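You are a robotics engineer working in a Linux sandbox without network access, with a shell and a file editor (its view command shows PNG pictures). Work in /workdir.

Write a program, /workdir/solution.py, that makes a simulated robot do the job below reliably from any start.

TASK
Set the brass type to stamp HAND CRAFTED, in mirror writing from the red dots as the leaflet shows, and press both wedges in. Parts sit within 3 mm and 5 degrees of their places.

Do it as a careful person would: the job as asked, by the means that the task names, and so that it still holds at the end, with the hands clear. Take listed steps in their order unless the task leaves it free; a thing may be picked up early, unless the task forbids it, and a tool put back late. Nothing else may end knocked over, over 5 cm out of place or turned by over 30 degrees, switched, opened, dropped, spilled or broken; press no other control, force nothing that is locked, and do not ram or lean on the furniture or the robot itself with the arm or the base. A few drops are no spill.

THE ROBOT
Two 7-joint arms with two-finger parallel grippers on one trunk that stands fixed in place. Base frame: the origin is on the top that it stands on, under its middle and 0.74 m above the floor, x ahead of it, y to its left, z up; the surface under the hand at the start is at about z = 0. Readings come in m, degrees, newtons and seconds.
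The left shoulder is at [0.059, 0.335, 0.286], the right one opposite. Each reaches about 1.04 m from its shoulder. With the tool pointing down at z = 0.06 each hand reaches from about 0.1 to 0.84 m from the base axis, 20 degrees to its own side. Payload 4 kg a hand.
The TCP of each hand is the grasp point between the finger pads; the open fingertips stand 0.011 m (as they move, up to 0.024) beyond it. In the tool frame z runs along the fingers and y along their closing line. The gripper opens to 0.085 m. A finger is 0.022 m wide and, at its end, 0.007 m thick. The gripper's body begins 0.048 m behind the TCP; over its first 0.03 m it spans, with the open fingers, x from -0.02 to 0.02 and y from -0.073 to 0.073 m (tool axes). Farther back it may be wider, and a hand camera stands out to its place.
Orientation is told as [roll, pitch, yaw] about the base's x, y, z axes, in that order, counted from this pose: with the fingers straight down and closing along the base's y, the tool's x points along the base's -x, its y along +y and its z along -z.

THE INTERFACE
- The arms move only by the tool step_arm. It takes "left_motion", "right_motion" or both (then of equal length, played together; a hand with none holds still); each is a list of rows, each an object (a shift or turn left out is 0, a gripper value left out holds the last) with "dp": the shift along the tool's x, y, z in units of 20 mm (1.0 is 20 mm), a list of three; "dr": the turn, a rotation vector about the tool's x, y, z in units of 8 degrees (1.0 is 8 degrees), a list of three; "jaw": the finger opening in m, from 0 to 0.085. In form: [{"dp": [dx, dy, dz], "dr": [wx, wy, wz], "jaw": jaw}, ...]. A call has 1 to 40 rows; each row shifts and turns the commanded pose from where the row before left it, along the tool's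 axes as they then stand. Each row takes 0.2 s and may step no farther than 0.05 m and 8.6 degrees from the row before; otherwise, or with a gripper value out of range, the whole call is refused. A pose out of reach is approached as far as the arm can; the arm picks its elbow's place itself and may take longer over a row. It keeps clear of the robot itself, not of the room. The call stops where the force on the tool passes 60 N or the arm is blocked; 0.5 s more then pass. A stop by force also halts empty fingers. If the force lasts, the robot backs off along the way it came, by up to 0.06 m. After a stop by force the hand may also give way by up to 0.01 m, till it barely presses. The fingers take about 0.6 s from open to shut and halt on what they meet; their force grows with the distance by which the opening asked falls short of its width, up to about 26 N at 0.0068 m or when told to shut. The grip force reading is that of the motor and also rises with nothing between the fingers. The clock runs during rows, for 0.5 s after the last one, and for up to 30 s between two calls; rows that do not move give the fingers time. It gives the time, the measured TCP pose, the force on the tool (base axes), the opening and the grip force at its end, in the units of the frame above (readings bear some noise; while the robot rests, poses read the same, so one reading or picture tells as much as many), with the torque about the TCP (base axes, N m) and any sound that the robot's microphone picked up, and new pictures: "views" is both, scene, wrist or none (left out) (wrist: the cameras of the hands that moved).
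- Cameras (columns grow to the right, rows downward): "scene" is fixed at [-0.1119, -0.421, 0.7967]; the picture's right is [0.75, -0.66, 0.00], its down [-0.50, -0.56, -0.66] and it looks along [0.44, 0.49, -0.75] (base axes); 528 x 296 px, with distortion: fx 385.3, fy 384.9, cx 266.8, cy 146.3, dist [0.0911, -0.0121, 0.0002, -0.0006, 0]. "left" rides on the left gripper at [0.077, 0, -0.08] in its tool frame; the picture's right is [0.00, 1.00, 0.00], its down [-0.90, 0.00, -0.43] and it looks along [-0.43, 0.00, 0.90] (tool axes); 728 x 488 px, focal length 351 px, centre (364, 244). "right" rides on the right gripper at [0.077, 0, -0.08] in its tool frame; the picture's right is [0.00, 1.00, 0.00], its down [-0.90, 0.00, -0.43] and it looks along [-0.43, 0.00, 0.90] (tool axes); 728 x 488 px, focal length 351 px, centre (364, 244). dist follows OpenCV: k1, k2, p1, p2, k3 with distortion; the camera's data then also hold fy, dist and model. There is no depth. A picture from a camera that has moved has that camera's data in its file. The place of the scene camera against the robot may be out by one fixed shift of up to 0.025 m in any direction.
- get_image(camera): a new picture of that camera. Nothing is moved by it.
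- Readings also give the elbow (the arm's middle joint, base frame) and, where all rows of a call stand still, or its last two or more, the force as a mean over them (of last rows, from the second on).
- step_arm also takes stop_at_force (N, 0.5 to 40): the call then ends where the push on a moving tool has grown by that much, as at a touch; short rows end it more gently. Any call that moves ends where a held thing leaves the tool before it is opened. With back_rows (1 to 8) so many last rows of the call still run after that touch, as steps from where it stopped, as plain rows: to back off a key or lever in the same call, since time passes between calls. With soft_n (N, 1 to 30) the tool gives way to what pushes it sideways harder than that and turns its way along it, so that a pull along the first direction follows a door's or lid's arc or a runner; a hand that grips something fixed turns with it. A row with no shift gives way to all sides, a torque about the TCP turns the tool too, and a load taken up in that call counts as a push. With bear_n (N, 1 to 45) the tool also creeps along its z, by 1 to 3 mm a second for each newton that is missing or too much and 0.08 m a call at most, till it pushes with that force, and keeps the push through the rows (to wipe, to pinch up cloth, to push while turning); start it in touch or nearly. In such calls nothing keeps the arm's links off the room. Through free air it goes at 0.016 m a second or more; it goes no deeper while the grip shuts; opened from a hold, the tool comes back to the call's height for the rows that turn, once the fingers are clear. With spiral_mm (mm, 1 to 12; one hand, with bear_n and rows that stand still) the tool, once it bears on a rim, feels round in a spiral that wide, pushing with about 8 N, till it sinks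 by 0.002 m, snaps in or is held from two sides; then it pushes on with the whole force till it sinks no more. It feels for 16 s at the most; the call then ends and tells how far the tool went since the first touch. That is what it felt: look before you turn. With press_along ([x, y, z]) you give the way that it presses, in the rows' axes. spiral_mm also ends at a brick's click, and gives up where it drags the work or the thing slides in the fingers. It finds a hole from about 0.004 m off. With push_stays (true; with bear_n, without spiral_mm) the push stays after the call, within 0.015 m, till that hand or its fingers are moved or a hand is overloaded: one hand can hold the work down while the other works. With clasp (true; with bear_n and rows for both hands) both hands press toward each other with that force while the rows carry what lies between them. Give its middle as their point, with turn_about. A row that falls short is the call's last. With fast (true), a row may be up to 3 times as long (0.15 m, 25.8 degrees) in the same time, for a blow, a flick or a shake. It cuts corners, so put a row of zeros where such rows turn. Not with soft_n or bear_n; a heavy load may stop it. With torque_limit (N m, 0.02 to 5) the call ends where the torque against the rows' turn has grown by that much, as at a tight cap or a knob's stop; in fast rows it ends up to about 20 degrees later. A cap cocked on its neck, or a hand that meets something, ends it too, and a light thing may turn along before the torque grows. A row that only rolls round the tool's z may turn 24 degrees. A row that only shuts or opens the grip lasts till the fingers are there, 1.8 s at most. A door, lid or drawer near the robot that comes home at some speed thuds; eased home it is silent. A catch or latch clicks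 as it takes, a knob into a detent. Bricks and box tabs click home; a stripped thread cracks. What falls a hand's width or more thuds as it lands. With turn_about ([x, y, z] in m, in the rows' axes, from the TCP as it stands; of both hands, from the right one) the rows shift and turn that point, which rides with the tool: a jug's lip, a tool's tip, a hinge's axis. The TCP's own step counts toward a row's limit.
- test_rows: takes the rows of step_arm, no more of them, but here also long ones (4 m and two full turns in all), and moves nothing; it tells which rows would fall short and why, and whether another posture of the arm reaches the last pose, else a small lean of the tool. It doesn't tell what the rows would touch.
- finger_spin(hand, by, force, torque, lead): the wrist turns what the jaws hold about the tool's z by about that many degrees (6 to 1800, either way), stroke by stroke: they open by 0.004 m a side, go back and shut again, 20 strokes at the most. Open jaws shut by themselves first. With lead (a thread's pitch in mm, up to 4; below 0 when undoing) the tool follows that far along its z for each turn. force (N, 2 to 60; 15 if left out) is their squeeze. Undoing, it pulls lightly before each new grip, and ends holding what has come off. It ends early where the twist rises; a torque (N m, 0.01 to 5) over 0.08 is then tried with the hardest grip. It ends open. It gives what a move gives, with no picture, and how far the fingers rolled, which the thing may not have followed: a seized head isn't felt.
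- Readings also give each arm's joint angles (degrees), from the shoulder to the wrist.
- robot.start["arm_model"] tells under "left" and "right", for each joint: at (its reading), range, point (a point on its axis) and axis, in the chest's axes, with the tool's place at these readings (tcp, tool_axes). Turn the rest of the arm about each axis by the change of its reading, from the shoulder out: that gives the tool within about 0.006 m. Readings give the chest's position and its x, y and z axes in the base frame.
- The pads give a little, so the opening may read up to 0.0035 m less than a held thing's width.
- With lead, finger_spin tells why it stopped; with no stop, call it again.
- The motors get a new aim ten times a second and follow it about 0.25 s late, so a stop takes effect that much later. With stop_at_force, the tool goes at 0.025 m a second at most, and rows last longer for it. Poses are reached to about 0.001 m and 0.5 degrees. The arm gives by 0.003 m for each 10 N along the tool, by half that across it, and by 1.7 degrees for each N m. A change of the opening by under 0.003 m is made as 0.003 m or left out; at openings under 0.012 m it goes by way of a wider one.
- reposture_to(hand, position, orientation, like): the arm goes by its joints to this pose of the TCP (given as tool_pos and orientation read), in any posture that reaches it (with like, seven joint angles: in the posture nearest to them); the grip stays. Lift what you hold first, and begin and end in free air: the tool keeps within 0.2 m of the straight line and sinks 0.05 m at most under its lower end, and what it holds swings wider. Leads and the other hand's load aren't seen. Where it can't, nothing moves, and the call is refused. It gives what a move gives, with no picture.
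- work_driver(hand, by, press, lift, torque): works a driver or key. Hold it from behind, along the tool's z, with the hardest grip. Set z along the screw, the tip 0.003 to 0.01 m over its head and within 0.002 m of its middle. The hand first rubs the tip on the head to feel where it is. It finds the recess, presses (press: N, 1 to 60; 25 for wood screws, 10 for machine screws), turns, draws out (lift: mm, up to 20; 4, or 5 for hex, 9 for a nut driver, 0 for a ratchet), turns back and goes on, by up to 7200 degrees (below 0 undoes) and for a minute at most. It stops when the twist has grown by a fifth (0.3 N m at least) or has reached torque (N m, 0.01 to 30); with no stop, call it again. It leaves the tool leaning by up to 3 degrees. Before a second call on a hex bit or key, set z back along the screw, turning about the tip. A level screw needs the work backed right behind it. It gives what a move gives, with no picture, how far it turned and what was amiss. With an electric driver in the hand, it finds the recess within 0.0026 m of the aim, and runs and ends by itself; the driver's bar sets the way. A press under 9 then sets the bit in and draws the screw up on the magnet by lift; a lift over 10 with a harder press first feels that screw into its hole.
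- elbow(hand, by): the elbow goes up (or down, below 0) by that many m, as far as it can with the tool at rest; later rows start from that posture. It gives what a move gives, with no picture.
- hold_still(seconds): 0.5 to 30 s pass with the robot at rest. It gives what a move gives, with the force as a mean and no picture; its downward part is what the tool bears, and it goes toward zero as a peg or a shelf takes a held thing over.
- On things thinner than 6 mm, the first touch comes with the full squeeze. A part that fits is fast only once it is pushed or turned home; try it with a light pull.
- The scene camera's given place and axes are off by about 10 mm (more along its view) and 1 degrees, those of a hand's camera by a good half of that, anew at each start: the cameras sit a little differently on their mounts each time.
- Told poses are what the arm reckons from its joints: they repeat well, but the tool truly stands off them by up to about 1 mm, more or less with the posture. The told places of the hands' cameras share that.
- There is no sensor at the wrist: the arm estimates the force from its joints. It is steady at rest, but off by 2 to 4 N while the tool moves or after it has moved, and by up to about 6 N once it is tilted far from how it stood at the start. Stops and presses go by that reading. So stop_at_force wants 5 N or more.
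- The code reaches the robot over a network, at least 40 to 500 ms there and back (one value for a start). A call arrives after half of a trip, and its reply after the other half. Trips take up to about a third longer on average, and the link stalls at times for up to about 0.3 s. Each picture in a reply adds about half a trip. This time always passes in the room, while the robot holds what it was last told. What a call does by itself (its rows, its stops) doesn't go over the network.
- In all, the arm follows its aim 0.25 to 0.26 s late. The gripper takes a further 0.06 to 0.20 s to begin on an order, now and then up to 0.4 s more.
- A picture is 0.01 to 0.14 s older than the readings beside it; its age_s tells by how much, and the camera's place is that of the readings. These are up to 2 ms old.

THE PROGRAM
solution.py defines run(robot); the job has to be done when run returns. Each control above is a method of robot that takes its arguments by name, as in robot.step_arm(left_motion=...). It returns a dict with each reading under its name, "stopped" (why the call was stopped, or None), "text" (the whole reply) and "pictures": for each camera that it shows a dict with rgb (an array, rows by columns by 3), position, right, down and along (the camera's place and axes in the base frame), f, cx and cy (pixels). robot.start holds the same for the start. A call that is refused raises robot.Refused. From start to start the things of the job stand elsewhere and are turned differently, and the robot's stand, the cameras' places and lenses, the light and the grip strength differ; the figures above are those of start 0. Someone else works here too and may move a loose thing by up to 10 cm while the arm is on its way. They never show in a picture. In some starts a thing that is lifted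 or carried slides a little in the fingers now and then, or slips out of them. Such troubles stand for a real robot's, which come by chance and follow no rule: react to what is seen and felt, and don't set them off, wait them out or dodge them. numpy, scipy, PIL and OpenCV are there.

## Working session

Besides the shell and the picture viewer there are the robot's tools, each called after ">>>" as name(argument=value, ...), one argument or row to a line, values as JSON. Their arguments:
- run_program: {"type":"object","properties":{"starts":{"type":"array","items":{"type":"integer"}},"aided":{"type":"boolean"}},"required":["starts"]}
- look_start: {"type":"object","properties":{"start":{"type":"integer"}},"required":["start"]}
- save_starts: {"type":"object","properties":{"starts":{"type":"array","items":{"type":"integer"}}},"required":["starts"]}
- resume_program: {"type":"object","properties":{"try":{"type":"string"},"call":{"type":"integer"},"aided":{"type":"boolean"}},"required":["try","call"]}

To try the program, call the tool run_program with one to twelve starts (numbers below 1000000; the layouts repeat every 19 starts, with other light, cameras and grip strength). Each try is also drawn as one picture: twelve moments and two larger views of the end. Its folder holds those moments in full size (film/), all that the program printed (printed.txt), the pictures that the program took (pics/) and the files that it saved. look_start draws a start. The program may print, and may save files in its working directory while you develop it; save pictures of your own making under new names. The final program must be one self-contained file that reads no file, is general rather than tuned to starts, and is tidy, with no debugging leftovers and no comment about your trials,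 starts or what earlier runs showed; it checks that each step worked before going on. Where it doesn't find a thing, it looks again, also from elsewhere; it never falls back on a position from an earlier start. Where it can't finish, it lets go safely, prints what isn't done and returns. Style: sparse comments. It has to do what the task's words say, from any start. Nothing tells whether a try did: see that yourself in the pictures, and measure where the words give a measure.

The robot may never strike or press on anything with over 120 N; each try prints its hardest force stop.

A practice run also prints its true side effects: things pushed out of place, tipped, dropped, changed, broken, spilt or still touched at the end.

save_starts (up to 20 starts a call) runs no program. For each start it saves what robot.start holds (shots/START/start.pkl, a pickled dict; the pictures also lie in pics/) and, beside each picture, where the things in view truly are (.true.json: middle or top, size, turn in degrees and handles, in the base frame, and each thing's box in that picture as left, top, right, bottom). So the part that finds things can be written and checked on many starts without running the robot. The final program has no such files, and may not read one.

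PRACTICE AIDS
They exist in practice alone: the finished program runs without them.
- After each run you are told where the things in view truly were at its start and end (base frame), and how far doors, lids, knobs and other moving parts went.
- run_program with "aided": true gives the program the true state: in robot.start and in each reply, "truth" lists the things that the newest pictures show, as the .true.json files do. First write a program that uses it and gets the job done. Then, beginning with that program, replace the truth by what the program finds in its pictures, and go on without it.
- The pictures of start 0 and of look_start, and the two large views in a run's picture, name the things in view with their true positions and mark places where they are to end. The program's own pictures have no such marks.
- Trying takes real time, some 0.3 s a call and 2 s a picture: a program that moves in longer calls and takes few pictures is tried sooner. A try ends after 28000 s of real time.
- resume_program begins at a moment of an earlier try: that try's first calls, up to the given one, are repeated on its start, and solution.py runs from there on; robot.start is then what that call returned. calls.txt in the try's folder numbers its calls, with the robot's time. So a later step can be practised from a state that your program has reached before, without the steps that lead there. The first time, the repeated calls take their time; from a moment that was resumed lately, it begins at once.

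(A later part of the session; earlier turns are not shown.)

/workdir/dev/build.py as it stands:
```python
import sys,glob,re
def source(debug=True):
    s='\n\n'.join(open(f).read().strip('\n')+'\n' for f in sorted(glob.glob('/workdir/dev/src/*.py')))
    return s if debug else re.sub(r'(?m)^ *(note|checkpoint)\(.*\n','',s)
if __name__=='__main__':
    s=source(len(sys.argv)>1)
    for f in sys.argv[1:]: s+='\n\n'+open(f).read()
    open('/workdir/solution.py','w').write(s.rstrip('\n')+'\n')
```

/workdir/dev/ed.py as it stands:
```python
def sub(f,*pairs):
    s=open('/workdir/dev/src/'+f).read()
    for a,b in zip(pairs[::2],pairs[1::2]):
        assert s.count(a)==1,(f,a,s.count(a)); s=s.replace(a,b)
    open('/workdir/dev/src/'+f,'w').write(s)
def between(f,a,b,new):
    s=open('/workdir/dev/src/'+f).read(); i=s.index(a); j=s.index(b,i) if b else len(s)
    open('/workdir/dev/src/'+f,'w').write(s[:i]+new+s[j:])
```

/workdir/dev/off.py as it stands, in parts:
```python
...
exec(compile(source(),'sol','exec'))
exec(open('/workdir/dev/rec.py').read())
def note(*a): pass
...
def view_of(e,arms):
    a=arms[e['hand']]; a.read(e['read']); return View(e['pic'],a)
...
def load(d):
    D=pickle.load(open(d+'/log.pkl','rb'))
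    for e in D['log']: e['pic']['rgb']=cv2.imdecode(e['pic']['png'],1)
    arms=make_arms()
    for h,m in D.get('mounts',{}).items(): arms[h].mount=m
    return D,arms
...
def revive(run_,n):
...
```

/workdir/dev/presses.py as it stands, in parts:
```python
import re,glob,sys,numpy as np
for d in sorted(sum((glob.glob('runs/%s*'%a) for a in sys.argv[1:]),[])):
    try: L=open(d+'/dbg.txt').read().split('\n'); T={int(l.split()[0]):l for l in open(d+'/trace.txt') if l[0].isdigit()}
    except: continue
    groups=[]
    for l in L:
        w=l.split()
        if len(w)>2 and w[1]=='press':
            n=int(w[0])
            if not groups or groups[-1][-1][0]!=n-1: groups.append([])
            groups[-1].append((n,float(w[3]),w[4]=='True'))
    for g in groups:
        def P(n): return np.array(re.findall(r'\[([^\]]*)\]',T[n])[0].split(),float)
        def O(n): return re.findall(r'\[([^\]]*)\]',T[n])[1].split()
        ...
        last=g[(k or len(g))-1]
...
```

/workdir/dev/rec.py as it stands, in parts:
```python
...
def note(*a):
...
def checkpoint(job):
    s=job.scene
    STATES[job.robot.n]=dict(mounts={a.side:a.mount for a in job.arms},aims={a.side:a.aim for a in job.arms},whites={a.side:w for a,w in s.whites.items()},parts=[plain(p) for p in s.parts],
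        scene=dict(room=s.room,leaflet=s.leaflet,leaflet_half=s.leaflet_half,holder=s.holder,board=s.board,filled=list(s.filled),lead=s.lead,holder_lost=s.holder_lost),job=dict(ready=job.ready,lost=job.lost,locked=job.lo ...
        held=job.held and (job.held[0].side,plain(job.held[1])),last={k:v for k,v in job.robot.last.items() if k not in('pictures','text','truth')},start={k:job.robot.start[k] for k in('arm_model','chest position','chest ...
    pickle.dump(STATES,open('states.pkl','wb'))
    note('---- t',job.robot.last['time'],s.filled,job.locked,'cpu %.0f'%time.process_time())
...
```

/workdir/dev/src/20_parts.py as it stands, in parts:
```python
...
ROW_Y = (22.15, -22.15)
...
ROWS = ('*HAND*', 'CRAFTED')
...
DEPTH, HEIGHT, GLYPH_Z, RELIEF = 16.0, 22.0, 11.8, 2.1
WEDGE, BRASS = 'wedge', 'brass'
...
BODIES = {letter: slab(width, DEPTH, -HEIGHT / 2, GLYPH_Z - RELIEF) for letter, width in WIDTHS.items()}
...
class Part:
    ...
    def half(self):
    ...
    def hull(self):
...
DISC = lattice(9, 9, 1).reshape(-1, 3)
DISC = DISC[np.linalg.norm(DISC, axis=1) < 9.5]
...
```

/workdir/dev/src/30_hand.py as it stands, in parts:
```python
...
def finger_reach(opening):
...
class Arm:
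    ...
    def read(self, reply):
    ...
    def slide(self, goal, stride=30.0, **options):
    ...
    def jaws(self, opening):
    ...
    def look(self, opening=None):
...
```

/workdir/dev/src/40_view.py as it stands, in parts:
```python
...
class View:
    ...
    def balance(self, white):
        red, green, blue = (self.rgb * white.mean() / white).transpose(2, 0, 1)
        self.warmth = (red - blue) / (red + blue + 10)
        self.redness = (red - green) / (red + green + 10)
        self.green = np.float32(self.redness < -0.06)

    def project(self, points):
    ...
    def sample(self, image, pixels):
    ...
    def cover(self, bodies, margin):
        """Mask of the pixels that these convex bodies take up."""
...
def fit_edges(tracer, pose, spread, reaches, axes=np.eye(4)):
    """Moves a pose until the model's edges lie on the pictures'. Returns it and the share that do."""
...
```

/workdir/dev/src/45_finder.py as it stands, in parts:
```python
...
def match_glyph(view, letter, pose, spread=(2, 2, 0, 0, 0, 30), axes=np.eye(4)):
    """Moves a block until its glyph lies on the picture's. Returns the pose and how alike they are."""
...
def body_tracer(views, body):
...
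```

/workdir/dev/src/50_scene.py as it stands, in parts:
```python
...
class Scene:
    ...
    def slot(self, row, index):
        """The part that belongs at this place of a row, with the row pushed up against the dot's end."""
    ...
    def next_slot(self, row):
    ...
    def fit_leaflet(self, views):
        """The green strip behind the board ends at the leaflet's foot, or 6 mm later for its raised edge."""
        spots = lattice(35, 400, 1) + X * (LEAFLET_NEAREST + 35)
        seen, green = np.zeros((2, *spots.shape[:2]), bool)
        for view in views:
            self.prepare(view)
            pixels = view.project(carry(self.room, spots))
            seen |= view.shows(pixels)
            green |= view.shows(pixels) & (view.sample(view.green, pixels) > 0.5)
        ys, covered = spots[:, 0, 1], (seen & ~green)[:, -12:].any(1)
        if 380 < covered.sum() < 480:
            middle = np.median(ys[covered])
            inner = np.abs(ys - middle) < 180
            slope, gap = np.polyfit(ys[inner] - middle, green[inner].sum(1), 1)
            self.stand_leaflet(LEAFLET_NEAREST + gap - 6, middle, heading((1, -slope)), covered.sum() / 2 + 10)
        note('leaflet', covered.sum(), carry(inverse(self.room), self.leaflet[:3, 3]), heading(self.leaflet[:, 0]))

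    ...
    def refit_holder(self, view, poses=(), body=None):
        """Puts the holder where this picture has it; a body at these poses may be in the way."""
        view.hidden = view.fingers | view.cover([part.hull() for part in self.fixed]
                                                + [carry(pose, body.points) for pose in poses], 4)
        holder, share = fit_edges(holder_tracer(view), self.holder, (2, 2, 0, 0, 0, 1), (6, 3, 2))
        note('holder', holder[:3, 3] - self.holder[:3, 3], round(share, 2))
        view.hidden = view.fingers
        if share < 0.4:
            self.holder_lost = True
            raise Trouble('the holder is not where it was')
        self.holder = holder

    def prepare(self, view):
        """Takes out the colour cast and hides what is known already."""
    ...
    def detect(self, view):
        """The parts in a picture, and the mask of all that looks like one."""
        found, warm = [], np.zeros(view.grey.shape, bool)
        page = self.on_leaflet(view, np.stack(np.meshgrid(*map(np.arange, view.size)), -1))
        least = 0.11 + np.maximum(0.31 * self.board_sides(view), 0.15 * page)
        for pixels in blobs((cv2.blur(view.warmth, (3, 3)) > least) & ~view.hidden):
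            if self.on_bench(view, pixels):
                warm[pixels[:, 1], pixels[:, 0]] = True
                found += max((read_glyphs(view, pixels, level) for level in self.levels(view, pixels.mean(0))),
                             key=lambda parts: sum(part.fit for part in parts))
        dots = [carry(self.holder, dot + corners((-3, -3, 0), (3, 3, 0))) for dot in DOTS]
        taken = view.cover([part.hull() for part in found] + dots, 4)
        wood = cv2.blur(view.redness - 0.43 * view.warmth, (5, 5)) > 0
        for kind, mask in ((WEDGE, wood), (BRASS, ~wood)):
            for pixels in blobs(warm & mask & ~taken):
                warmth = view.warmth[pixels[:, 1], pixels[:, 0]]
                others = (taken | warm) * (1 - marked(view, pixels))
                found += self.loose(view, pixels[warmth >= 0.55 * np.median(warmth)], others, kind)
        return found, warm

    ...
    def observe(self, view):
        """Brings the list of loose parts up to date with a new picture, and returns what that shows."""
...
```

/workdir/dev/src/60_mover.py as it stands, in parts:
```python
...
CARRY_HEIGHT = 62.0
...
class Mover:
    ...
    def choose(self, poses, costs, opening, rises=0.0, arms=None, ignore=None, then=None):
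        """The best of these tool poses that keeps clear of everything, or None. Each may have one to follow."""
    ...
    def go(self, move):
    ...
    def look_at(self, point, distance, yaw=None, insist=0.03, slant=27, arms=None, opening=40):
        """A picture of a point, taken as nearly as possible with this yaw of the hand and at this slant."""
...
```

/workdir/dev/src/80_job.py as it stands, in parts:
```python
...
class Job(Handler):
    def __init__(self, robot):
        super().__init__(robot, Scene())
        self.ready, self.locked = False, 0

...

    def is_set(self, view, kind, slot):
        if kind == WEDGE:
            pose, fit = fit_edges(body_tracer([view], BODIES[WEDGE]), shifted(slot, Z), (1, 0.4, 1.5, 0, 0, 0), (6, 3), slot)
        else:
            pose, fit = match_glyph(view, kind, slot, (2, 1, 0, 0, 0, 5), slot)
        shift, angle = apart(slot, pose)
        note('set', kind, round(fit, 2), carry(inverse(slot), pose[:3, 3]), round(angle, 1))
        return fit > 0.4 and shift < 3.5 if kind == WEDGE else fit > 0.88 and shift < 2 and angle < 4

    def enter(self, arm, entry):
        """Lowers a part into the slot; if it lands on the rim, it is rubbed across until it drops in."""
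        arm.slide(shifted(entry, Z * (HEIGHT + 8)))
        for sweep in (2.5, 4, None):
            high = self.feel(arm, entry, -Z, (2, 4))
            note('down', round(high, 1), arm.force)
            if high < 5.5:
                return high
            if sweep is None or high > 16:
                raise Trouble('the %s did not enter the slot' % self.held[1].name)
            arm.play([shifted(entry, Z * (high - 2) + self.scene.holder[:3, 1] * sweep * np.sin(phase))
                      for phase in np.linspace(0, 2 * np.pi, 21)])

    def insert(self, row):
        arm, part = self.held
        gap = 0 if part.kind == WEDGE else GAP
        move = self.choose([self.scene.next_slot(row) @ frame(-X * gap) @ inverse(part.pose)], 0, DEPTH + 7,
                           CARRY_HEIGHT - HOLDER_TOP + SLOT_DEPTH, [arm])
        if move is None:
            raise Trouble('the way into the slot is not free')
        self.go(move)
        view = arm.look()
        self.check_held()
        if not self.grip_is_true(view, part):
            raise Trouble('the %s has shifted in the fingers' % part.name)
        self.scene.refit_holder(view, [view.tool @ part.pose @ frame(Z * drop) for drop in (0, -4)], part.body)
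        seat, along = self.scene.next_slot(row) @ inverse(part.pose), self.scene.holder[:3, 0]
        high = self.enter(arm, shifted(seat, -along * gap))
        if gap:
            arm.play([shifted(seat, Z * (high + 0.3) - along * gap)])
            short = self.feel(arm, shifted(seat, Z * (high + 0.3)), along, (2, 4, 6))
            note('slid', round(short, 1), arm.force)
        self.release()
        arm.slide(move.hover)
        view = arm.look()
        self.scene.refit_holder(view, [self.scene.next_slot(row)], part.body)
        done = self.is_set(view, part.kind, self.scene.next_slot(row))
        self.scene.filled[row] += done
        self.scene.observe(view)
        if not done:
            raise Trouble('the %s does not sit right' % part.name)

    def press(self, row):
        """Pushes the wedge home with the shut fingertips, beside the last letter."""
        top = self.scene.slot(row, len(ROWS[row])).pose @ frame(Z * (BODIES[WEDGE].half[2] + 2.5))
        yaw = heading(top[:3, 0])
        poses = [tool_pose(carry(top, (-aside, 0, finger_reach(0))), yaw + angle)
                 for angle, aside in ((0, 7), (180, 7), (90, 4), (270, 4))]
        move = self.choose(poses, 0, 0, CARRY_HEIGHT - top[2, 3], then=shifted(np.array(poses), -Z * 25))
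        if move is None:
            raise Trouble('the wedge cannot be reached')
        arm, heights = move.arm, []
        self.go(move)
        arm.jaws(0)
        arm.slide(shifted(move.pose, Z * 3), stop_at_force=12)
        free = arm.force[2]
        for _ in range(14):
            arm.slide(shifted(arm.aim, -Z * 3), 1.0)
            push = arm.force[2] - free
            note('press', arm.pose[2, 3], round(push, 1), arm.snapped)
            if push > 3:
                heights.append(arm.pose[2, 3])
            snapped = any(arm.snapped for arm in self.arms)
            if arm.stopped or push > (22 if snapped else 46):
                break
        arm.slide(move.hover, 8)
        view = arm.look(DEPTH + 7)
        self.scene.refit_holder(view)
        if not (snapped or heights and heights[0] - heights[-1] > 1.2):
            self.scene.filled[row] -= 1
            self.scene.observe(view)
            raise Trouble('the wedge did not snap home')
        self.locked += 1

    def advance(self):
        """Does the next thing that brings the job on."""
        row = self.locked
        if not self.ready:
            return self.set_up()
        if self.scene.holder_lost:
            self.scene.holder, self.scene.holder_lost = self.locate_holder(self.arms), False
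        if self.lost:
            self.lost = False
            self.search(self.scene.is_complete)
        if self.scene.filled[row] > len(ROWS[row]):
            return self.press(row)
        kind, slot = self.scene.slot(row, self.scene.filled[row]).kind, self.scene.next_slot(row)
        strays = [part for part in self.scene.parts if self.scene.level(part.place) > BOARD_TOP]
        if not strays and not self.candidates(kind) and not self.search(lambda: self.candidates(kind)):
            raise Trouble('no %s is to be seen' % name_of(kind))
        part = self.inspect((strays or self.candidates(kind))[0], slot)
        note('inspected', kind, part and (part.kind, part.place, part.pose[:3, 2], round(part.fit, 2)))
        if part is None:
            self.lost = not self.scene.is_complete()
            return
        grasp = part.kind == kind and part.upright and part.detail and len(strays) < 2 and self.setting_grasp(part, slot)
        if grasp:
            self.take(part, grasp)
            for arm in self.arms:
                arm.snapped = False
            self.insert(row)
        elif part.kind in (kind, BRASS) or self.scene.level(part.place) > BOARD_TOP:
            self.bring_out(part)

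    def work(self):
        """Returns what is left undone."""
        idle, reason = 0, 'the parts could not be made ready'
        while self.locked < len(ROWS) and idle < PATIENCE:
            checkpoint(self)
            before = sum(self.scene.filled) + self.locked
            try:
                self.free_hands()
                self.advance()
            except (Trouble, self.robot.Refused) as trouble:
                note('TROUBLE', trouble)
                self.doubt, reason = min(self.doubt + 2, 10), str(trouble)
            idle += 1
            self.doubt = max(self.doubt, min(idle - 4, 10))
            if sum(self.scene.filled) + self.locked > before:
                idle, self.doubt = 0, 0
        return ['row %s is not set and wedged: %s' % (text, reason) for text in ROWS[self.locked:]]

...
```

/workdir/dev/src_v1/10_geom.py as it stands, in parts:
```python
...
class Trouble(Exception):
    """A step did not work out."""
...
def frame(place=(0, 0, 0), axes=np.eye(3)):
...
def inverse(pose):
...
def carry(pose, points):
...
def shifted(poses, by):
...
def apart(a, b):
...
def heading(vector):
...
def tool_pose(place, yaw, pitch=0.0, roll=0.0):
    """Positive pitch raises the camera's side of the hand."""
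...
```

View /workdir/m.png

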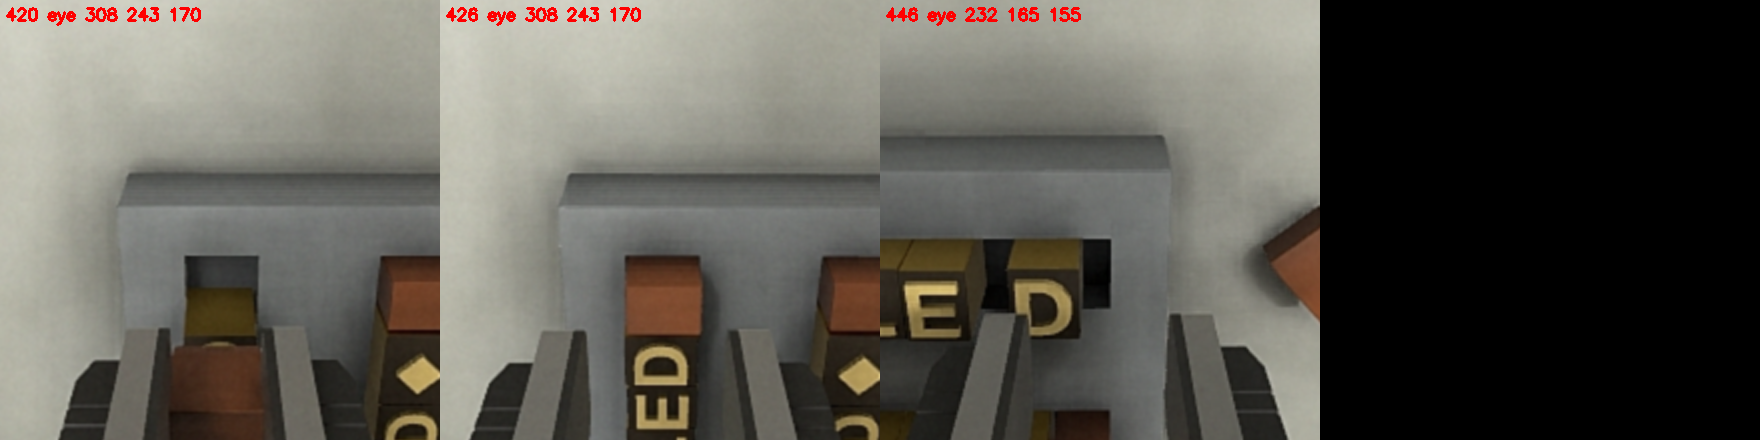

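```bash
cd /workdir; python3 - <<'E'
import sys; sys.path.insert(0,'dev')
from ed import *
between('80_job.py','    def is_set(self','    def enter(self','''    def is_set(self, view, slot):
        if slot.kind == WEDGE:
            pose, fit = fit_edges(body_tracer([view], slot.body), shifted(slot.pose, Z), (1, 0.4, 1.5, 0, 0, 0),
                                  (6, 3), slot.pose)
            top = view.project(carry(slot.pose, DISC / 2 + Z * slot.half[2]))
            good = fit > 0.4 and apart(slot.pose, pose)[0] < 3.5 and view.sample(view.woodiness, top).mean() > 0.02
            note('wood', view.sample(view.woodiness, top).mean())
        else:
            pose, fit = match_glyph(view, slot.kind, slot.pose, (2, 1, 0, 0, 0, 5), slot.pose)
            good = fit > 0.88 and np.less(apart(slot.pose, pose), (2.5, 4)).all()
        note('set', slot.kind, round(fit, 2), carry(inverse(slot.pose), pose[:3, 3]), good)
        return good

    def recount(self, row):
        """Looks how much of a row still stands in its place; the rest are loose parts again."""
        count = 0
        for yaw in (0, 180):
            view = self.look_at(carry(self.scene.holder, (0, ROW_Y[row], 13)), 175, yaw, 0.05, 22, opening=85)
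            self.scene.refit_holder(view)
            while count < self.scene.filled[row] and self.is_set(view, self.scene.slot(row, count)):
                count += 1
            if count == self.scene.filled[row]:
                break
        self.scene.filled[row], self.unsure = count, False
        self.scene.observe(view)

''')
between('80_job.py','''        self.scene.refit_holder(view, [self.scene.next_slot(row)], part.body)''','    def advance(self','''        self.scene.refit_holder(view, [self.scene.next_slot(row)], part.body)
        done = self.is_set(view, self.scene.slot(row, self.scene.filled[row]))
        self.scene.filled[row] += done
        self.scene.observe(view)
        self.unsure = self.scene.filled[row] == len(ROWS[row])
        if not done:
            raise Trouble('the %s does not sit right' % part.name)

    def press(self, row):
        """Pushes the wedge home with the shut fingertips, beside the last letter; they are stiff along their width."""
        top = self.scene.slot(row, len(ROWS[row])).pose @ frame(Z * (BODIES[WEDGE].half[2] + 2.5))
        poses = np.array([tool_pose(carry(top, (-7, 0, finger_reach(0))), heading(top[:3, 0]) + angle)
                          for angle in (0, 180)])
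        move = self.choose(poses, 0, 0, CARRY_HEIGHT - top[2, 3], then=shifted(poses, -Z * 25))
        if move is None:
            raise Trouble('the wedge cannot be reached')
        arm = move.arm
        self.go(move)
        arm.jaws(0)
        arm.slide(shifted(move.pose, Z * 3), stop_at_force=12)
        free, start, drift = arm.force[2], arm.pose, np.zeros(3)
        for _ in range(14):
            arm.slide(shifted(arm.aim, -Z * 3 - drift), 1.0)
            push, drift = arm.force[2] - free, (arm.pose - start)[:3, 3] * (1, 1, 0)
            snapped = any(arm.snapped for arm in self.arms)
            note('press', arm.pose[2, 3], round(push, 1), arm.snapped, drift)
            if arm.stopped or push > (22 if snapped else 46) or np.linalg.norm(drift) > 2.5:
                break
        arm.slide(shifted(start, Z * 12), 4)
        view = arm.look(DEPTH + 12)
        self.scene.refit_holder(view)
        if not (snapped and self.is_set(view, self.scene.slot(row, len(ROWS[row])))):
            self.scene.filled[row] -= 1
            raise Trouble('the wedge did not snap home')
        self.locked += 1

''')
sub('80_job.py',"self.ready, self.locked = False, 0","self.ready, self.unsure, self.locked = False, False, 0",
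"""        if self.lost:
            self.lost = False
""","""        if self.unsure:
            self.recount(row)
        if self.lost:
            self.lost = False
""",
"self.doubt, reason = min(self.doubt + 2, 10), str(trouble)","self.doubt, self.unsure, reason = min(self.doubt + 2, 10), self.ready, str(trouble)")
sub('40_view.py',"""        self.warmth = (red - blue) / (red + blue + 10)
        self.redness = (red - green) / (red + green + 10)
        self.green = np.float32(self.redness < -0.06)
""","""        self.warmth, redness = (red - blue) / (red + blue + 10), (red - green) / (red + green + 10)
        self.woodiness, self.green = redness - 0.43 * self.warmth, np.float32(redness < -0.06)
""")
sub('50_scene.py',"cv2.blur(view.redness - 0.43 * view.warmth, (5, 5)) > 0","cv2.blur(view.woodiness, (5, 5)) > 0",
"""        view.hidden = view.fingers | view.cover([part.hull() for part in self.fixed]
                                                + [carry(pose, body.points) for pose in poses], 4)
""","""        self.prepare(view)
        view.hidden |= view.cover([carry(pose, body.points) for pose in poses], 4)
""")
s=open('dev/rec.py').read().replace("job=dict(ready=job.ready,","job=dict(unsure=job.unsure,ready=job.ready,"); open('dev/rec.py','w').write(s)
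E
grep -n "redness" dev/src/*
cat > dev/t33.py <<'E'
# wedge check on logged pictures: before insertion, after insertion, after the press
import sys; sys.path.insert(0,'/workdir/dev')
from off import *
for run_ in sys.argv[1:]:
    D,job,arms=revive(run_,60); S=pickle.load(open('runs/%s/states.pkl'%run_,'rb')); sc=job.scene
    for e in D['log']:
        st=S[max(k for k in S if k<e['n'])]; row=st['job']['locked']
        if row>1 or st['scene']['filled'][row]<len(ROWS[row])-1: continue
        v=view_of(e,arms); sc.holder=st['scene']['holder']; sc.filled=st['scene']['filled']; slot=sc.slot(row,len(ROWS[row]))
        if np.linalg.norm((v.tool[:3,3]-slot.place)[:2])>25 or v.opening<20: continue
        try: sc.refit_holder(v)
        except Trouble: print('lost'); continue
        out=[]
        exec("def note(*a): out.append(a)")
        job.is_set(v,sc.slot(row,len(ROWS[row])))
        print(run_,e['n'],['empty','inserted','pressed'][sc.filled[row]-len(ROWS[row])+1],'%.3f'%out[0][1],*out[1][2:])
        exec("def note(*a): pass")
E
python3 dev/t33.py $(ls -d runs/022* runs/020* | xargs -n1 basename) | sort -k3,3 -s
```

```text
dev/src/40_view.py:21:        self.warmth, redness = (red - blue) / (red + blue + 10), (red - green) / (red + green + 10)
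dev/src/40_view.py:22:        self.woodiness, self.green = redness - 0.43 * self.warmth, np.float32(redness < -0.06)Traceback (most recent call last):
  File "/workdir/dev/t33.py", line 16, in <module>
    print(run_,e['n'],['empty','inserted','pressed'][sc.filled[row]-len(ROWS[row])+1],'%.3f'%out[0][1],*out[1][2:])
                                                                                             ~~~^^^
IndexError: list index out of range
```

```bash
cd /workdir; sed -i 's/exec("def note(\*a): out.append(a)")/off.note=lambda *a: out.append(a)/; s/exec("def note(\*a): pass")/off.note=lambda *a: None/; s/^from off import \*/from off import *; import off/' dev/t33.py; python3 dev/t33.py $(ls -d runs/022* runs/020* | xargs -n1 basename) | sort -k3,3 -s
```

```text
020_start26 176 empty -0.064 0.67 [0.53 0.15 0.49] False
020_start26 469 empty -0.067 0.48 [ 0.74 -0.15  1.13] False
020_start27 178 empty 0.001 0.22 [ 0.14 -0.05  0.29] False
020_start27 443 empty -0.077 0.4 [ 0.87 -0.08  1.62] False
020_start29 185 empty 0.010 0.28 [-0.08 -0.18  0.95] False
020_start29 427 empty -0.076 0.42 [ 0.78 -0.03  1.5 ] False
020_start30 169 empty 0.001 0.23 [ 0.16 -0.21  0.2 ] False
020_start30 362 empty -0.003 0.2 [-0.21 -0.1   0.67] False
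020_start33 192 empty -0.055 0.68 [0.25 0.05 0.5 ] False
020_start33 408 empty 0.008 0.34 [-0.8  -0.14  1.7 ] False
020_start33 439 empty 0.008 0.24 [-0.74 -0.17  1.61] False
020_start33 517 empty 0.009 0.1 [ 0.45 -0.11  1.21] False
020_start33 594 empty 0.006 0.32 [-0.69 -0.23 -0.45] False
020_start33 613 empty 0.008 0.06 [0.34 0.28 0.01] False
020_start33 667 empty 0.004 0.27 [-0.92  0.39  1.07] False
020_start33 691 empty 0.007 0.39 [-0.49  0.06  1.41] False
020_start33 780 empty 0.008 0.36 [-0.68  0.02  0.79] False
020_start33 815 empty 0.006 0.25 [-0.08  0.04  1.35] False
022_start22 183 empty -0.062 0.59 [ 0.3  -0.04  1.02] False
022_start22 467 empty -0.072 0.57 [ 0.65 -0.05  0.82] False
022_start34 159 empty 0.007 0.36 [ 0.42  0.1  -0.27] False
022_start34 356 empty -0.067 0.47 [ 0.57 -0.03  1.53] False
022_start35 158 empty 0.008 0.22 [ 0.43 -0.02 -0.18] False
022_start35 368 empty -0.068 0.42 [0.98 0.04 1.17] False
022_start36 166 empty -0.079 0.56 [ 0.87  0.03 -0.22] False
022_start36 390 empty 0.002 0.19 [-0.56 -0.05  0.8 ] False
022_start37 200 empty 0.004 0.13 [ 0.16 -0.11  0.75] False
022_start37 449 empty -0.001 0.33 [-0.82 -0.06  1.44] False
022_start52 153 empty -0.060 0.58 [ 0.92  0.06 -0.28] False
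022_start52 338 empty 0.006 0.18 [-0.47  0.04  1.1 ] False
020_start26 214 inserted 0.071 0.7 [ 0.27 -0.33  0.2 ] True
020_start26 504 inserted 0.067 0.65 [0.31 0.22 0.06] True
020_start27 218 inserted 0.070 0.67 [0.14 0.14 0.17] True
020_start27 484 inserted 0.071 0.69 [-1.23  0.42  0.16] True
020_start29 238 inserted 0.067 0.66 [-0.06 -0.07 -0.85] True
020_start29 491 inserted 0.065 0.63 [ 0.13  0.02 -0.91] True
020_start30 207 inserted 0.072 0.6 [-0.02  0.03  1.36] True
020_start30 405 inserted 0.073 0.78 [ 0.46  0.12 -0.03] True
020_start33 227 inserted 0.070 0.69 [-0.16  0.14  1.53] True
022_start22 223 inserted 0.072 0.78 [ 0.31 -0.04  0.33] True
022_start22 506 inserted 0.066 0.64 [-0.66 -0.35  0.19] True
022_start34 199 inserted 0.071 0.74 [ 0.54  0.04 -0.13] True
022_start34 398 inserted 0.072 0.72 [-0.59  0.27 -0.06] True
022_start35 210 inserted 0.073 0.71 [0.23 0.06 0.03] True
022_start35 407 inserted 0.071 0.7 [ 0.04 -0.17  0.19] True
022_start36 206 inserted 0.071 0.59 [-0.32  0.17  1.  ] True
022_start36 426 inserted 0.069 0.79 [-0.3   0.08  1.15] True
022_start37 242 inserted 0.071 0.66 [-0.37  0.    1.13] True
022_start37 488 inserted 0.068 0.73 [ 0.11 -0.18  0.51] True
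022_start52 191 inserted 0.071 0.65 [0.16 0.23 0.46] True
022_start52 377 inserted 0.072 0.71 [-0.1  -0.2   0.08] True
020_start26 226 pressed 0.069 0.54 [ 0.34  0.02 -0.77] True
020_start26 516 pressed 0.066 0.37 [ 0.33 -0.2  -0.21] False
020_start27 229 pressed 0.069 0.69 [-0.69 -0.07  0.4 ] True
020_start27 496 pressed 0.068 0.65 [-0.93  0.05 -0.98] True
020_start29 250 pressed 0.068 0.65 [-0.42  0.   -0.37] True
020_start29 503 pressed 0.064 0.64 [ 0.35  0.   -1.06] True
020_start30 218 pressed 0.069 0.69 [-0.61 -0.1  -0.18] True
020_start30 416 pressed 0.068 0.63 [-0.43 -0.1  -0.  ] True
020_start33 239 pressed 0.068 0.65 [-0.46 -0.1  -0.45] True
022_start22 234 pressed 0.069 0.62 [-0.36 -0.18 -0.19] True
022_start22 517 pressed 0.067 0.71 [-0.44 -0.18  0.27] True
022_start34 211 pressed 0.071 0.68 [ 0.52  0.08 -1.36] True
022_start34 410 pressed 0.070 0.66 [-0.94  0.06 -0.79] True
022_start35 222 pressed 0.071 0.62 [-0.32  0.04 -0.45] True
022_start35 418 pressed 0.070 0.66 [-0.97 -0.1  -1.24] True
022_start36 218 pressed 0.070 0.63 [-0.12 -0.07 -0.14] True
022_start36 446 pressed -0.017 0.4 [-0.73  0.09 -0.44] False
022_start37 254 pressed 0.068 0.65 [-0.56 -0.09 -0.24] True
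022_start37 500 pressed 0.065 0.42 [ 0.73 -0.05 -0.09] True
022_start52 203 pressed 0.070 0.68 [-0.75 -0.02  0.4 ] True
022_start52 389 pressed 0.072 0.65 [-0.72 -0.2  -0.88] True
```

```bash
cd /workdir; python3 - <<'E'
import sys; sys.path.insert(0,'dev')
from ed import *
sub('80_job.py',"good = fit > 0.4 and apart(slot.pose, pose)[0] < 3.5 and view.sample(view.woodiness, top).mean() > 0.02","good = fit > 0.25 and apart(slot.pose, pose)[0] < 3.5 and view.sample(view.woodiness, top).mean() > 0.035")
E
cat > dev/res.py <<'E'
RESUME=('022_start36',426)
def AFTER(job):
    for a in job.arms: a.read(job.robot.r.start); a.aim=a.pose
    job.scene.filled[1]=7; job.unsure=True; job.robot.n=446
E
python3 dev/build.py dev/rec.py dev/res.py
```

```text
(no output)
```

>>> resume_program(
  try="022_start36",
  call=446,
  aided=true,
)

```text
start 36: the program ran to its end; ended at 1057 s after 81 calls; force stops 0; side effects: none; picture: runs/023_start36/film.png
truly, at the start (base frame, m): diamond type block middle [0.295, 0.456, 0.023], turned -40.0 degrees; letter h type block middle [0.212, 0.068, 0.023], turned -64.0 degrees; letter a type block middle [0.418, 0.098, 0.023], turned 175.0 degrees; letter n type block middle [0.171, 0.051, 0.011], turned 26.0 degrees; letter d type block middle [0.215, 0.023, 0.023], turned -173.0 degrees; diamond type block middle [0.302, 0.316, 0.023], turned -170.0 degrees; letter c type block middle [0.234, 0.415, 0.023], turned 26.0 degrees; letter r type block middle [0.413, -0.015, 0.023], turned -165.0 degrees; letter a type block middle [0.401, 0.176, 0.023], turned 167.0 degrees; letter f type block middle [0.174, 0.155, 0.011], turned 30.0 degrees; letter t type block middle [0.359, -0.195, 0.023], turned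 101.0 degrees; letter e type block middle [0.178, -0.109, 0.011], turned -46.0 degrees; letter d type block middle [0.215, -0.053, 0.023], turned -10.0 degrees; locking wedge middle [0.371, -0.127, 0.018], turned 173.0 degrees; locking wedge middle [0.304, -0.183, 0.018], turned -36.0 degrees; letter o type block middle [0.29, -0.008, 0.023], turned -90.0 degrees
truly, at the end (base frame, m): diamond type block middle [0.352, 0.144, 0.034], turned -90.0 degrees; letter h type block middle [0.352, 0.088, 0.034], turned -90.0 degrees; letter a type block middle [0.352, 0.101, 0.034], turned -90.0 degrees; letter n type block middle [0.352, 0.115, 0.034], turned 90.0 degrees; letter d type block middle [0.353, 0.128, 0.034], turned -90.0 degrees; diamond type block middle [0.352, 0.071, 0.034], turned 90.0 degrees; letter c type block middle [0.308, 0.069, 0.034], turned -90.0 degrees; letter r type block middle [0.309, 0.082, 0.034], turned -90.0 degrees; letter a type block middle [0.308, 0.096, 0.034], turned -90.0 degrees; letter f type block middle [0.309, 0.109, 0.034], turned -90.0 degrees; letter t type block middle [0.308, 0.121, 0.034], turned -90.0 degrees; letter e type block middle [0.308, 0.134, 0.034], turned -90.0 degrees; letter d type block middle [0.308, 0.147, 0.034], turned -90.0 degrees; locking wedge middle [0.353, 0.161, 0.033], turned 90.0 degrees; locking wedge middle [0.309, 0.161, 0.033], turned -90.0 degrees; letter b type block middle [0.29, 0.382, 0.023], turned -90.0 degrees
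Both rows are set and wedged.
```

```bash
cd /workdir; cut -c1-200 runs/023_start36/dbg.txt; python3 dev/presses.py 023
```

```text
446 ---- t 851.1 [7, 7] 1 cpu 1
449 holder [0.1 0.4 0. ] 0.93
449 set C 0.97 [ 0.1 -0.4  0. ] True
449 set R 0.97 [0.2 0.2 0. ] True
449 set A 0.97 [ 0.4 -0.4  0. ] True
449 set F 0.96 [0.6 0.1 0. ] True
449 set T 0.96 [ 0.8 -0.4  0. ] True
449 set E 0.96 [0.8 0.  0. ] True
449 set D 0.19 [0.4 0.4 0. ] False
453 holder [-0.3  0.6  0. ] 0.66
453 set D 0.25 [0.2 0.5 0. ] False
458 inspected D ('D', array([308. , 154.9,  34. ]), array([0., 0., 1.]), 0.98)
465 grip D [ 1. -0.  0.] 0.81
465 holder [-0.2 -0.1  0. ] 0.93
467 down -0.0 [-2.5  0.1  2. ]
469 slid -0.7 [-1.1  3.2  0.6]
473 holder [ 0.1 -0.2  0. ] 0.92
473 set D 0.98 [ 0.7 -0.2  0. ] True
473 ---- t 947.4 [7, 7] 1 cpu 3
476 holder [-0.2  0.3  0. ] 0.92
476 set C 0.99 [ 0.1 -0.3  0. ] True
476 set R 0.99 [0.3 0.2 0. ] True
476 set A 0.99 [ 0.4 -0.4  0. ] True
476 set F 0.99 [0.6 0.2 0. ] True
476 set T 0.99 [ 0.8 -0.6  0. ] True
476 set E 0.98 [ 0.8 -0.2  0. ] True
476 set D 0.99 [ 0.8 -0.3  0. ] True
479 study wedge [313.8 215.   18. ] [0.8 0.7 0. ] fit 0.69 0.55
479 inspected wedge ('wedge', array([313.8, 215. ,  18. ]), array([0.8, 0.7, 0. ]), 0.69)
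497 ---- t 1005.3 [7, 7] 1 cpu 7
500 study wedge [329.3 234.8  22.5] [0. 0. 1.] fit 0.82 0.59
500 inspected wedge ('wedge', array([329.3, 234.8,  22.5]), array([0., 0., 1.]), 0.82)
509 grip wedge [-0.6  0.   0. ] 0.56
509 holder [ 0.1 -0.2  0. ] 0.93
511 down 0.9 [-1.4 -0.5  3.2]
515 holder [-0.  -0.1  0. ] 0.94
515 wood 0.06985098
515 set wedge 0.7 [ 0.1 -0.1  1.3] True
515 ---- t 1035.6 [7, 8] 1 cpu 8
519 press 70.2 0.5 False [ 0.3 -0.4 -0. ]
520 press 68.4 3.1 False [ 0.1 -0.2 -0. ]
521 press 68.2 10.9 False [ 0.3 -0.3 -0. ]
522 press 68.0 18.3 False [ 0.3 -0.1 -0. ]
523 press 66.9 26.8 True [-0.1 -0.1 -0. ]
526 holder [0.2 0.2 0. ] 0.92
526 wood 0.06954915
526 set wedge 0.6 [-0.2 -0.2  0.2] True
023_start36 l yaw 90 at [308. 168.] snap after 18.3 N drift [ 0.3 -0.1] tilts 0 0 1 1 0
```

```bash
cd /workdir; cat > dev/t34.py <<'E'
import sys,glob,pickle,numpy as np
for d in sorted(glob.glob('runs/01[789]*')+glob.glob('runs/02[02]*')):
    S=pickle.load(open(d+'/states.pkl','rb')); ks=sorted(S); out=[]
    for k in (ks[1],ks[-1]):
        st=S[k]; h=st['scene']['holder'][:3,3]
        out.append(' '.join('%s(%d,%d,%d)'%(p['kind'],*(p['pose'][:2,3]-h[:2]).round(),np.degrees(np.arctan2(p['pose'][1,0],p['pose'][0,0]))) for p in sorted(st['parts'],key=lambda p:p['kind']) if p['kind'] in ('O','P','B')))
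    print(d[5:],out[0],'|',out[1],'|',[(p['kind'],p['pose'][:2,3].round().tolist()) for p in S[ks[-1]]['parts'] if p['kind'] not in 'OPB'])
E
python3 dev/t34.py
```

```text
017_start1 B(-39,266,-90) O(-40,-123,91) P(-40,-171,-89) | B(-41,268,-89) O(-40,-124,88) P(-40,-171,-89) | []
017_start13 B(-40,267,-90) O(-40,-123,89) P(-40,-171,-89) | B(-40,267,-90) O(-40,-123,88) P(-41,-171,-89) | []
017_start6 B(-40,267,-90) O(-40,-123,88) P(-40,-171,-89) | B(-40,268,-90) O(-40,-123,88) P(-40,-169,-89) | [('brass', [241.0, -107.0])]
018_start21 B(-40,267,-90) O(-40,-123,89) P(-40,-171,-89) | B(-39,268,-91) O(-39,-122,90) P(-39,-170,-89) | [('brass', [328.0, 391.0]), ('brass', [356.0, 393.0])]
018_start24 B(-40,268,-90) O(-40,-124,89) P(-40,-171,-89) | B(-41,267,-90) O(-42,-124,87) P(-41,-170,-90) | [('brass', [282.0, 307.0])]
018_start27 B(-40,267,-90) O(-40,-123,90) P(-40,-171,-88) | B(-40,267,-90) O(-41,-123,89) P(-41,-171,-89) | [('brass', [298.0, 671.0]), ('A', [423.0, 104.0]), ('R', [175.0, 12.0]), ('F', [222.0, -33.0]), ('T', [338.0, -107.0]), ('wedge', [331.0, -219.0]), ('brass', [260.0, 578.0]), ('brass', [274.0, 535.0]), ('E', [162.0, 57.0]), ('D', [305.0, 200.0]), ('brass', [189.0, 152.0])]
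018_start28 B(-40,266,-90) O(-39,-123,89) P(-39,-171,-89) | B(-40,265,90) O(-39,-122,87) P(-39,-171,-89) | [('wedge', [318.0, 413.0]), ('brass', [317.0, 410.0]), ('brass', [325.0, 417.0]), ('brass', [311.0, 426.0])]
018_start31 B(-40,268,-89) O(-40,-123,90) P(-40,-171,-89) | B(-41,268,-90) O(-39,-123,88) P(-40,-171,-90) | [('C', [397.0, 311.0]), ('A', [416.0, 122.0]), ('*', [337.0, 279.0]), ('A', [236.0, 125.0]), ('E', [166.0, 30.0]), ('brass', [189.0, 70.0]), ('T', [370.0, -323.0]), ('N', [421.0, -280.0]), ('wedge', [228.0, -324.0]), ('D', [261.0, -150.0]), ('D', [166.0, -99.0]), ('F', [234.0, -246.0]), ('R', [212.0, -76.0]), ('wedge', [176.0, -36.0])]
019_start19 B(-40,267,-90) O(-40,-123,-89) P(-40,-171,-90) | B(-40,267,-90) O(-40,-123,91) P(-40,-171,-90) | []
019_start23 B(-39,267,-90) O(-40,-123,90) P(-40,-171,-89) | B(-41,269,-89) O(-40,-122,90) P(-40,-171,-90) | []
019_start26 B(-40,267,-90) O(-40,-123,90) P(-40,-171,-90) | B(-40,267,-90) O(-40,-123,90) P(-40,-171,-89) | [('A', [409.0, 114.0]), ('*', [341.0, 254.0]), ('D', [401.0, -163.0]), ('E', [387.0, -212.0]), ('T', [449.0, -285.0]), ('C', [268.0, 167.0]), ('F', [312.0, 90.0]), ('D', [146.0, 30.0]), ('wedge', [397.0, -67.0]), ('wedge', [360.0, 55.0]), ('R', [296.0, -337.0]), ('N', [180.0, -295.0])]
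019_start27 B(-39,267,-90) O(-40,-123,90) P(-40,-171,-90) | B(-40,267,-90) O(-39,-123,89) P(-41,-171,-89) | [('*', [308.0, 406.0]), ('T', [339.0, -106.0]), ('wedge', [333.0, -221.0]), ('D', [304.0, 200.0]), ('wedge', [206.0, 204.0]), ('brass', [177.0, 242.0]), ('F', [224.0, -31.0]), ('R', [176.0, 14.0]), ('E', [163.0, 57.0]), ('brass', [168.0, 129.0])]
019_start31 B(-40,268,-89) O(-40,-123,90) P(-40,-171,-90) | B(-41,268,-90) O(-40,-122,90) P(-40,-170,-91) | []
020_start26 B(-40,267,-90) O(-40,-123,90) P(-40,-171,-89) | B(-40,268,-90) O(-40,-122,90) P(-40,-170,-89) | []
020_start27 B(-39,267,-89) O(-40,-123,90) P(-40,-171,-89) | B(-40,267,-90) O(-40,-123,89) P(-40,-170,-89) | [('brass', [256.0, 608.0]), ('wedge', [268.0, 547.0]), ('brass', [312.0, 540.0]), ('brass', [285.0, 541.0]), ('brass', [277.0, 556.0]), ('brass', [268.0, 576.0])]
020_start29 B(-40,267,-90) O(-40,-123,90) P(-40,-171,-90) | B(-41,268,-89) O(-40,-124,90) P(-40,-171,-90) | [('brass', [134.0, -77.0])]
020_start30 B(-41,267,-90) O(-40,-123,89) P(-40,-171,-89) | B(-40,267,-90) O(-41,-122,90) P(-40,-170,-90) | []
020_start33 B(-41,266,-90) O(-40,-123,90) P(-40,-171,-90) | B(-41,267,-89) O(-39,-123,88) P(-39,-170,-90) | [('wedge', [293.0, 160.0]), ('brass', [324.0, 485.0]), ('brass', [333.0, 499.0])]
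022_start22 B(-39,267,-90) O(-40,-123,91) P(-40,-171,-90) | B(-40,268,-90) O(-40,-123,90) P(-40,-170,-89) | []
022_start34 B(-39,267,-90) O(-40,-123,89) P(-40,-171,-89) | B(-40,267,-90) O(-41,-122,90) P(-40,-170,-89) | []
022_start35 B(-39,267,-90) O(-40,-123,89) P(-40,-171,-90) | B(-39,268,-90) O(-40,-123,88) P(-40,-170,-89) | [('wedge', [369.0, 407.0]), ('brass', [370.0, 410.0]), ('brass', [258.0, 490.0]), ('brass', [274.0, 445.0])]
022_start36 B(-41,267,-89) O(-40,-123,89) P(-40,-171,-90) | B(-41,268,-90) O(-41,-122,89) P(-41,-169,-90) | []
022_start37 B(-40,266,-90) O(-39,-123,88) P(-40,-171,-90) | B(-40,268,-90) O(-40,-122,89) P(-40,-171,-90) | []
022_start52 B(-40,267,-89) O(-40,-123,89) P(-40,-171,-89) | B(-40,267,-90) O(-41,-124,89) P(-40,-171,-89) | []
```

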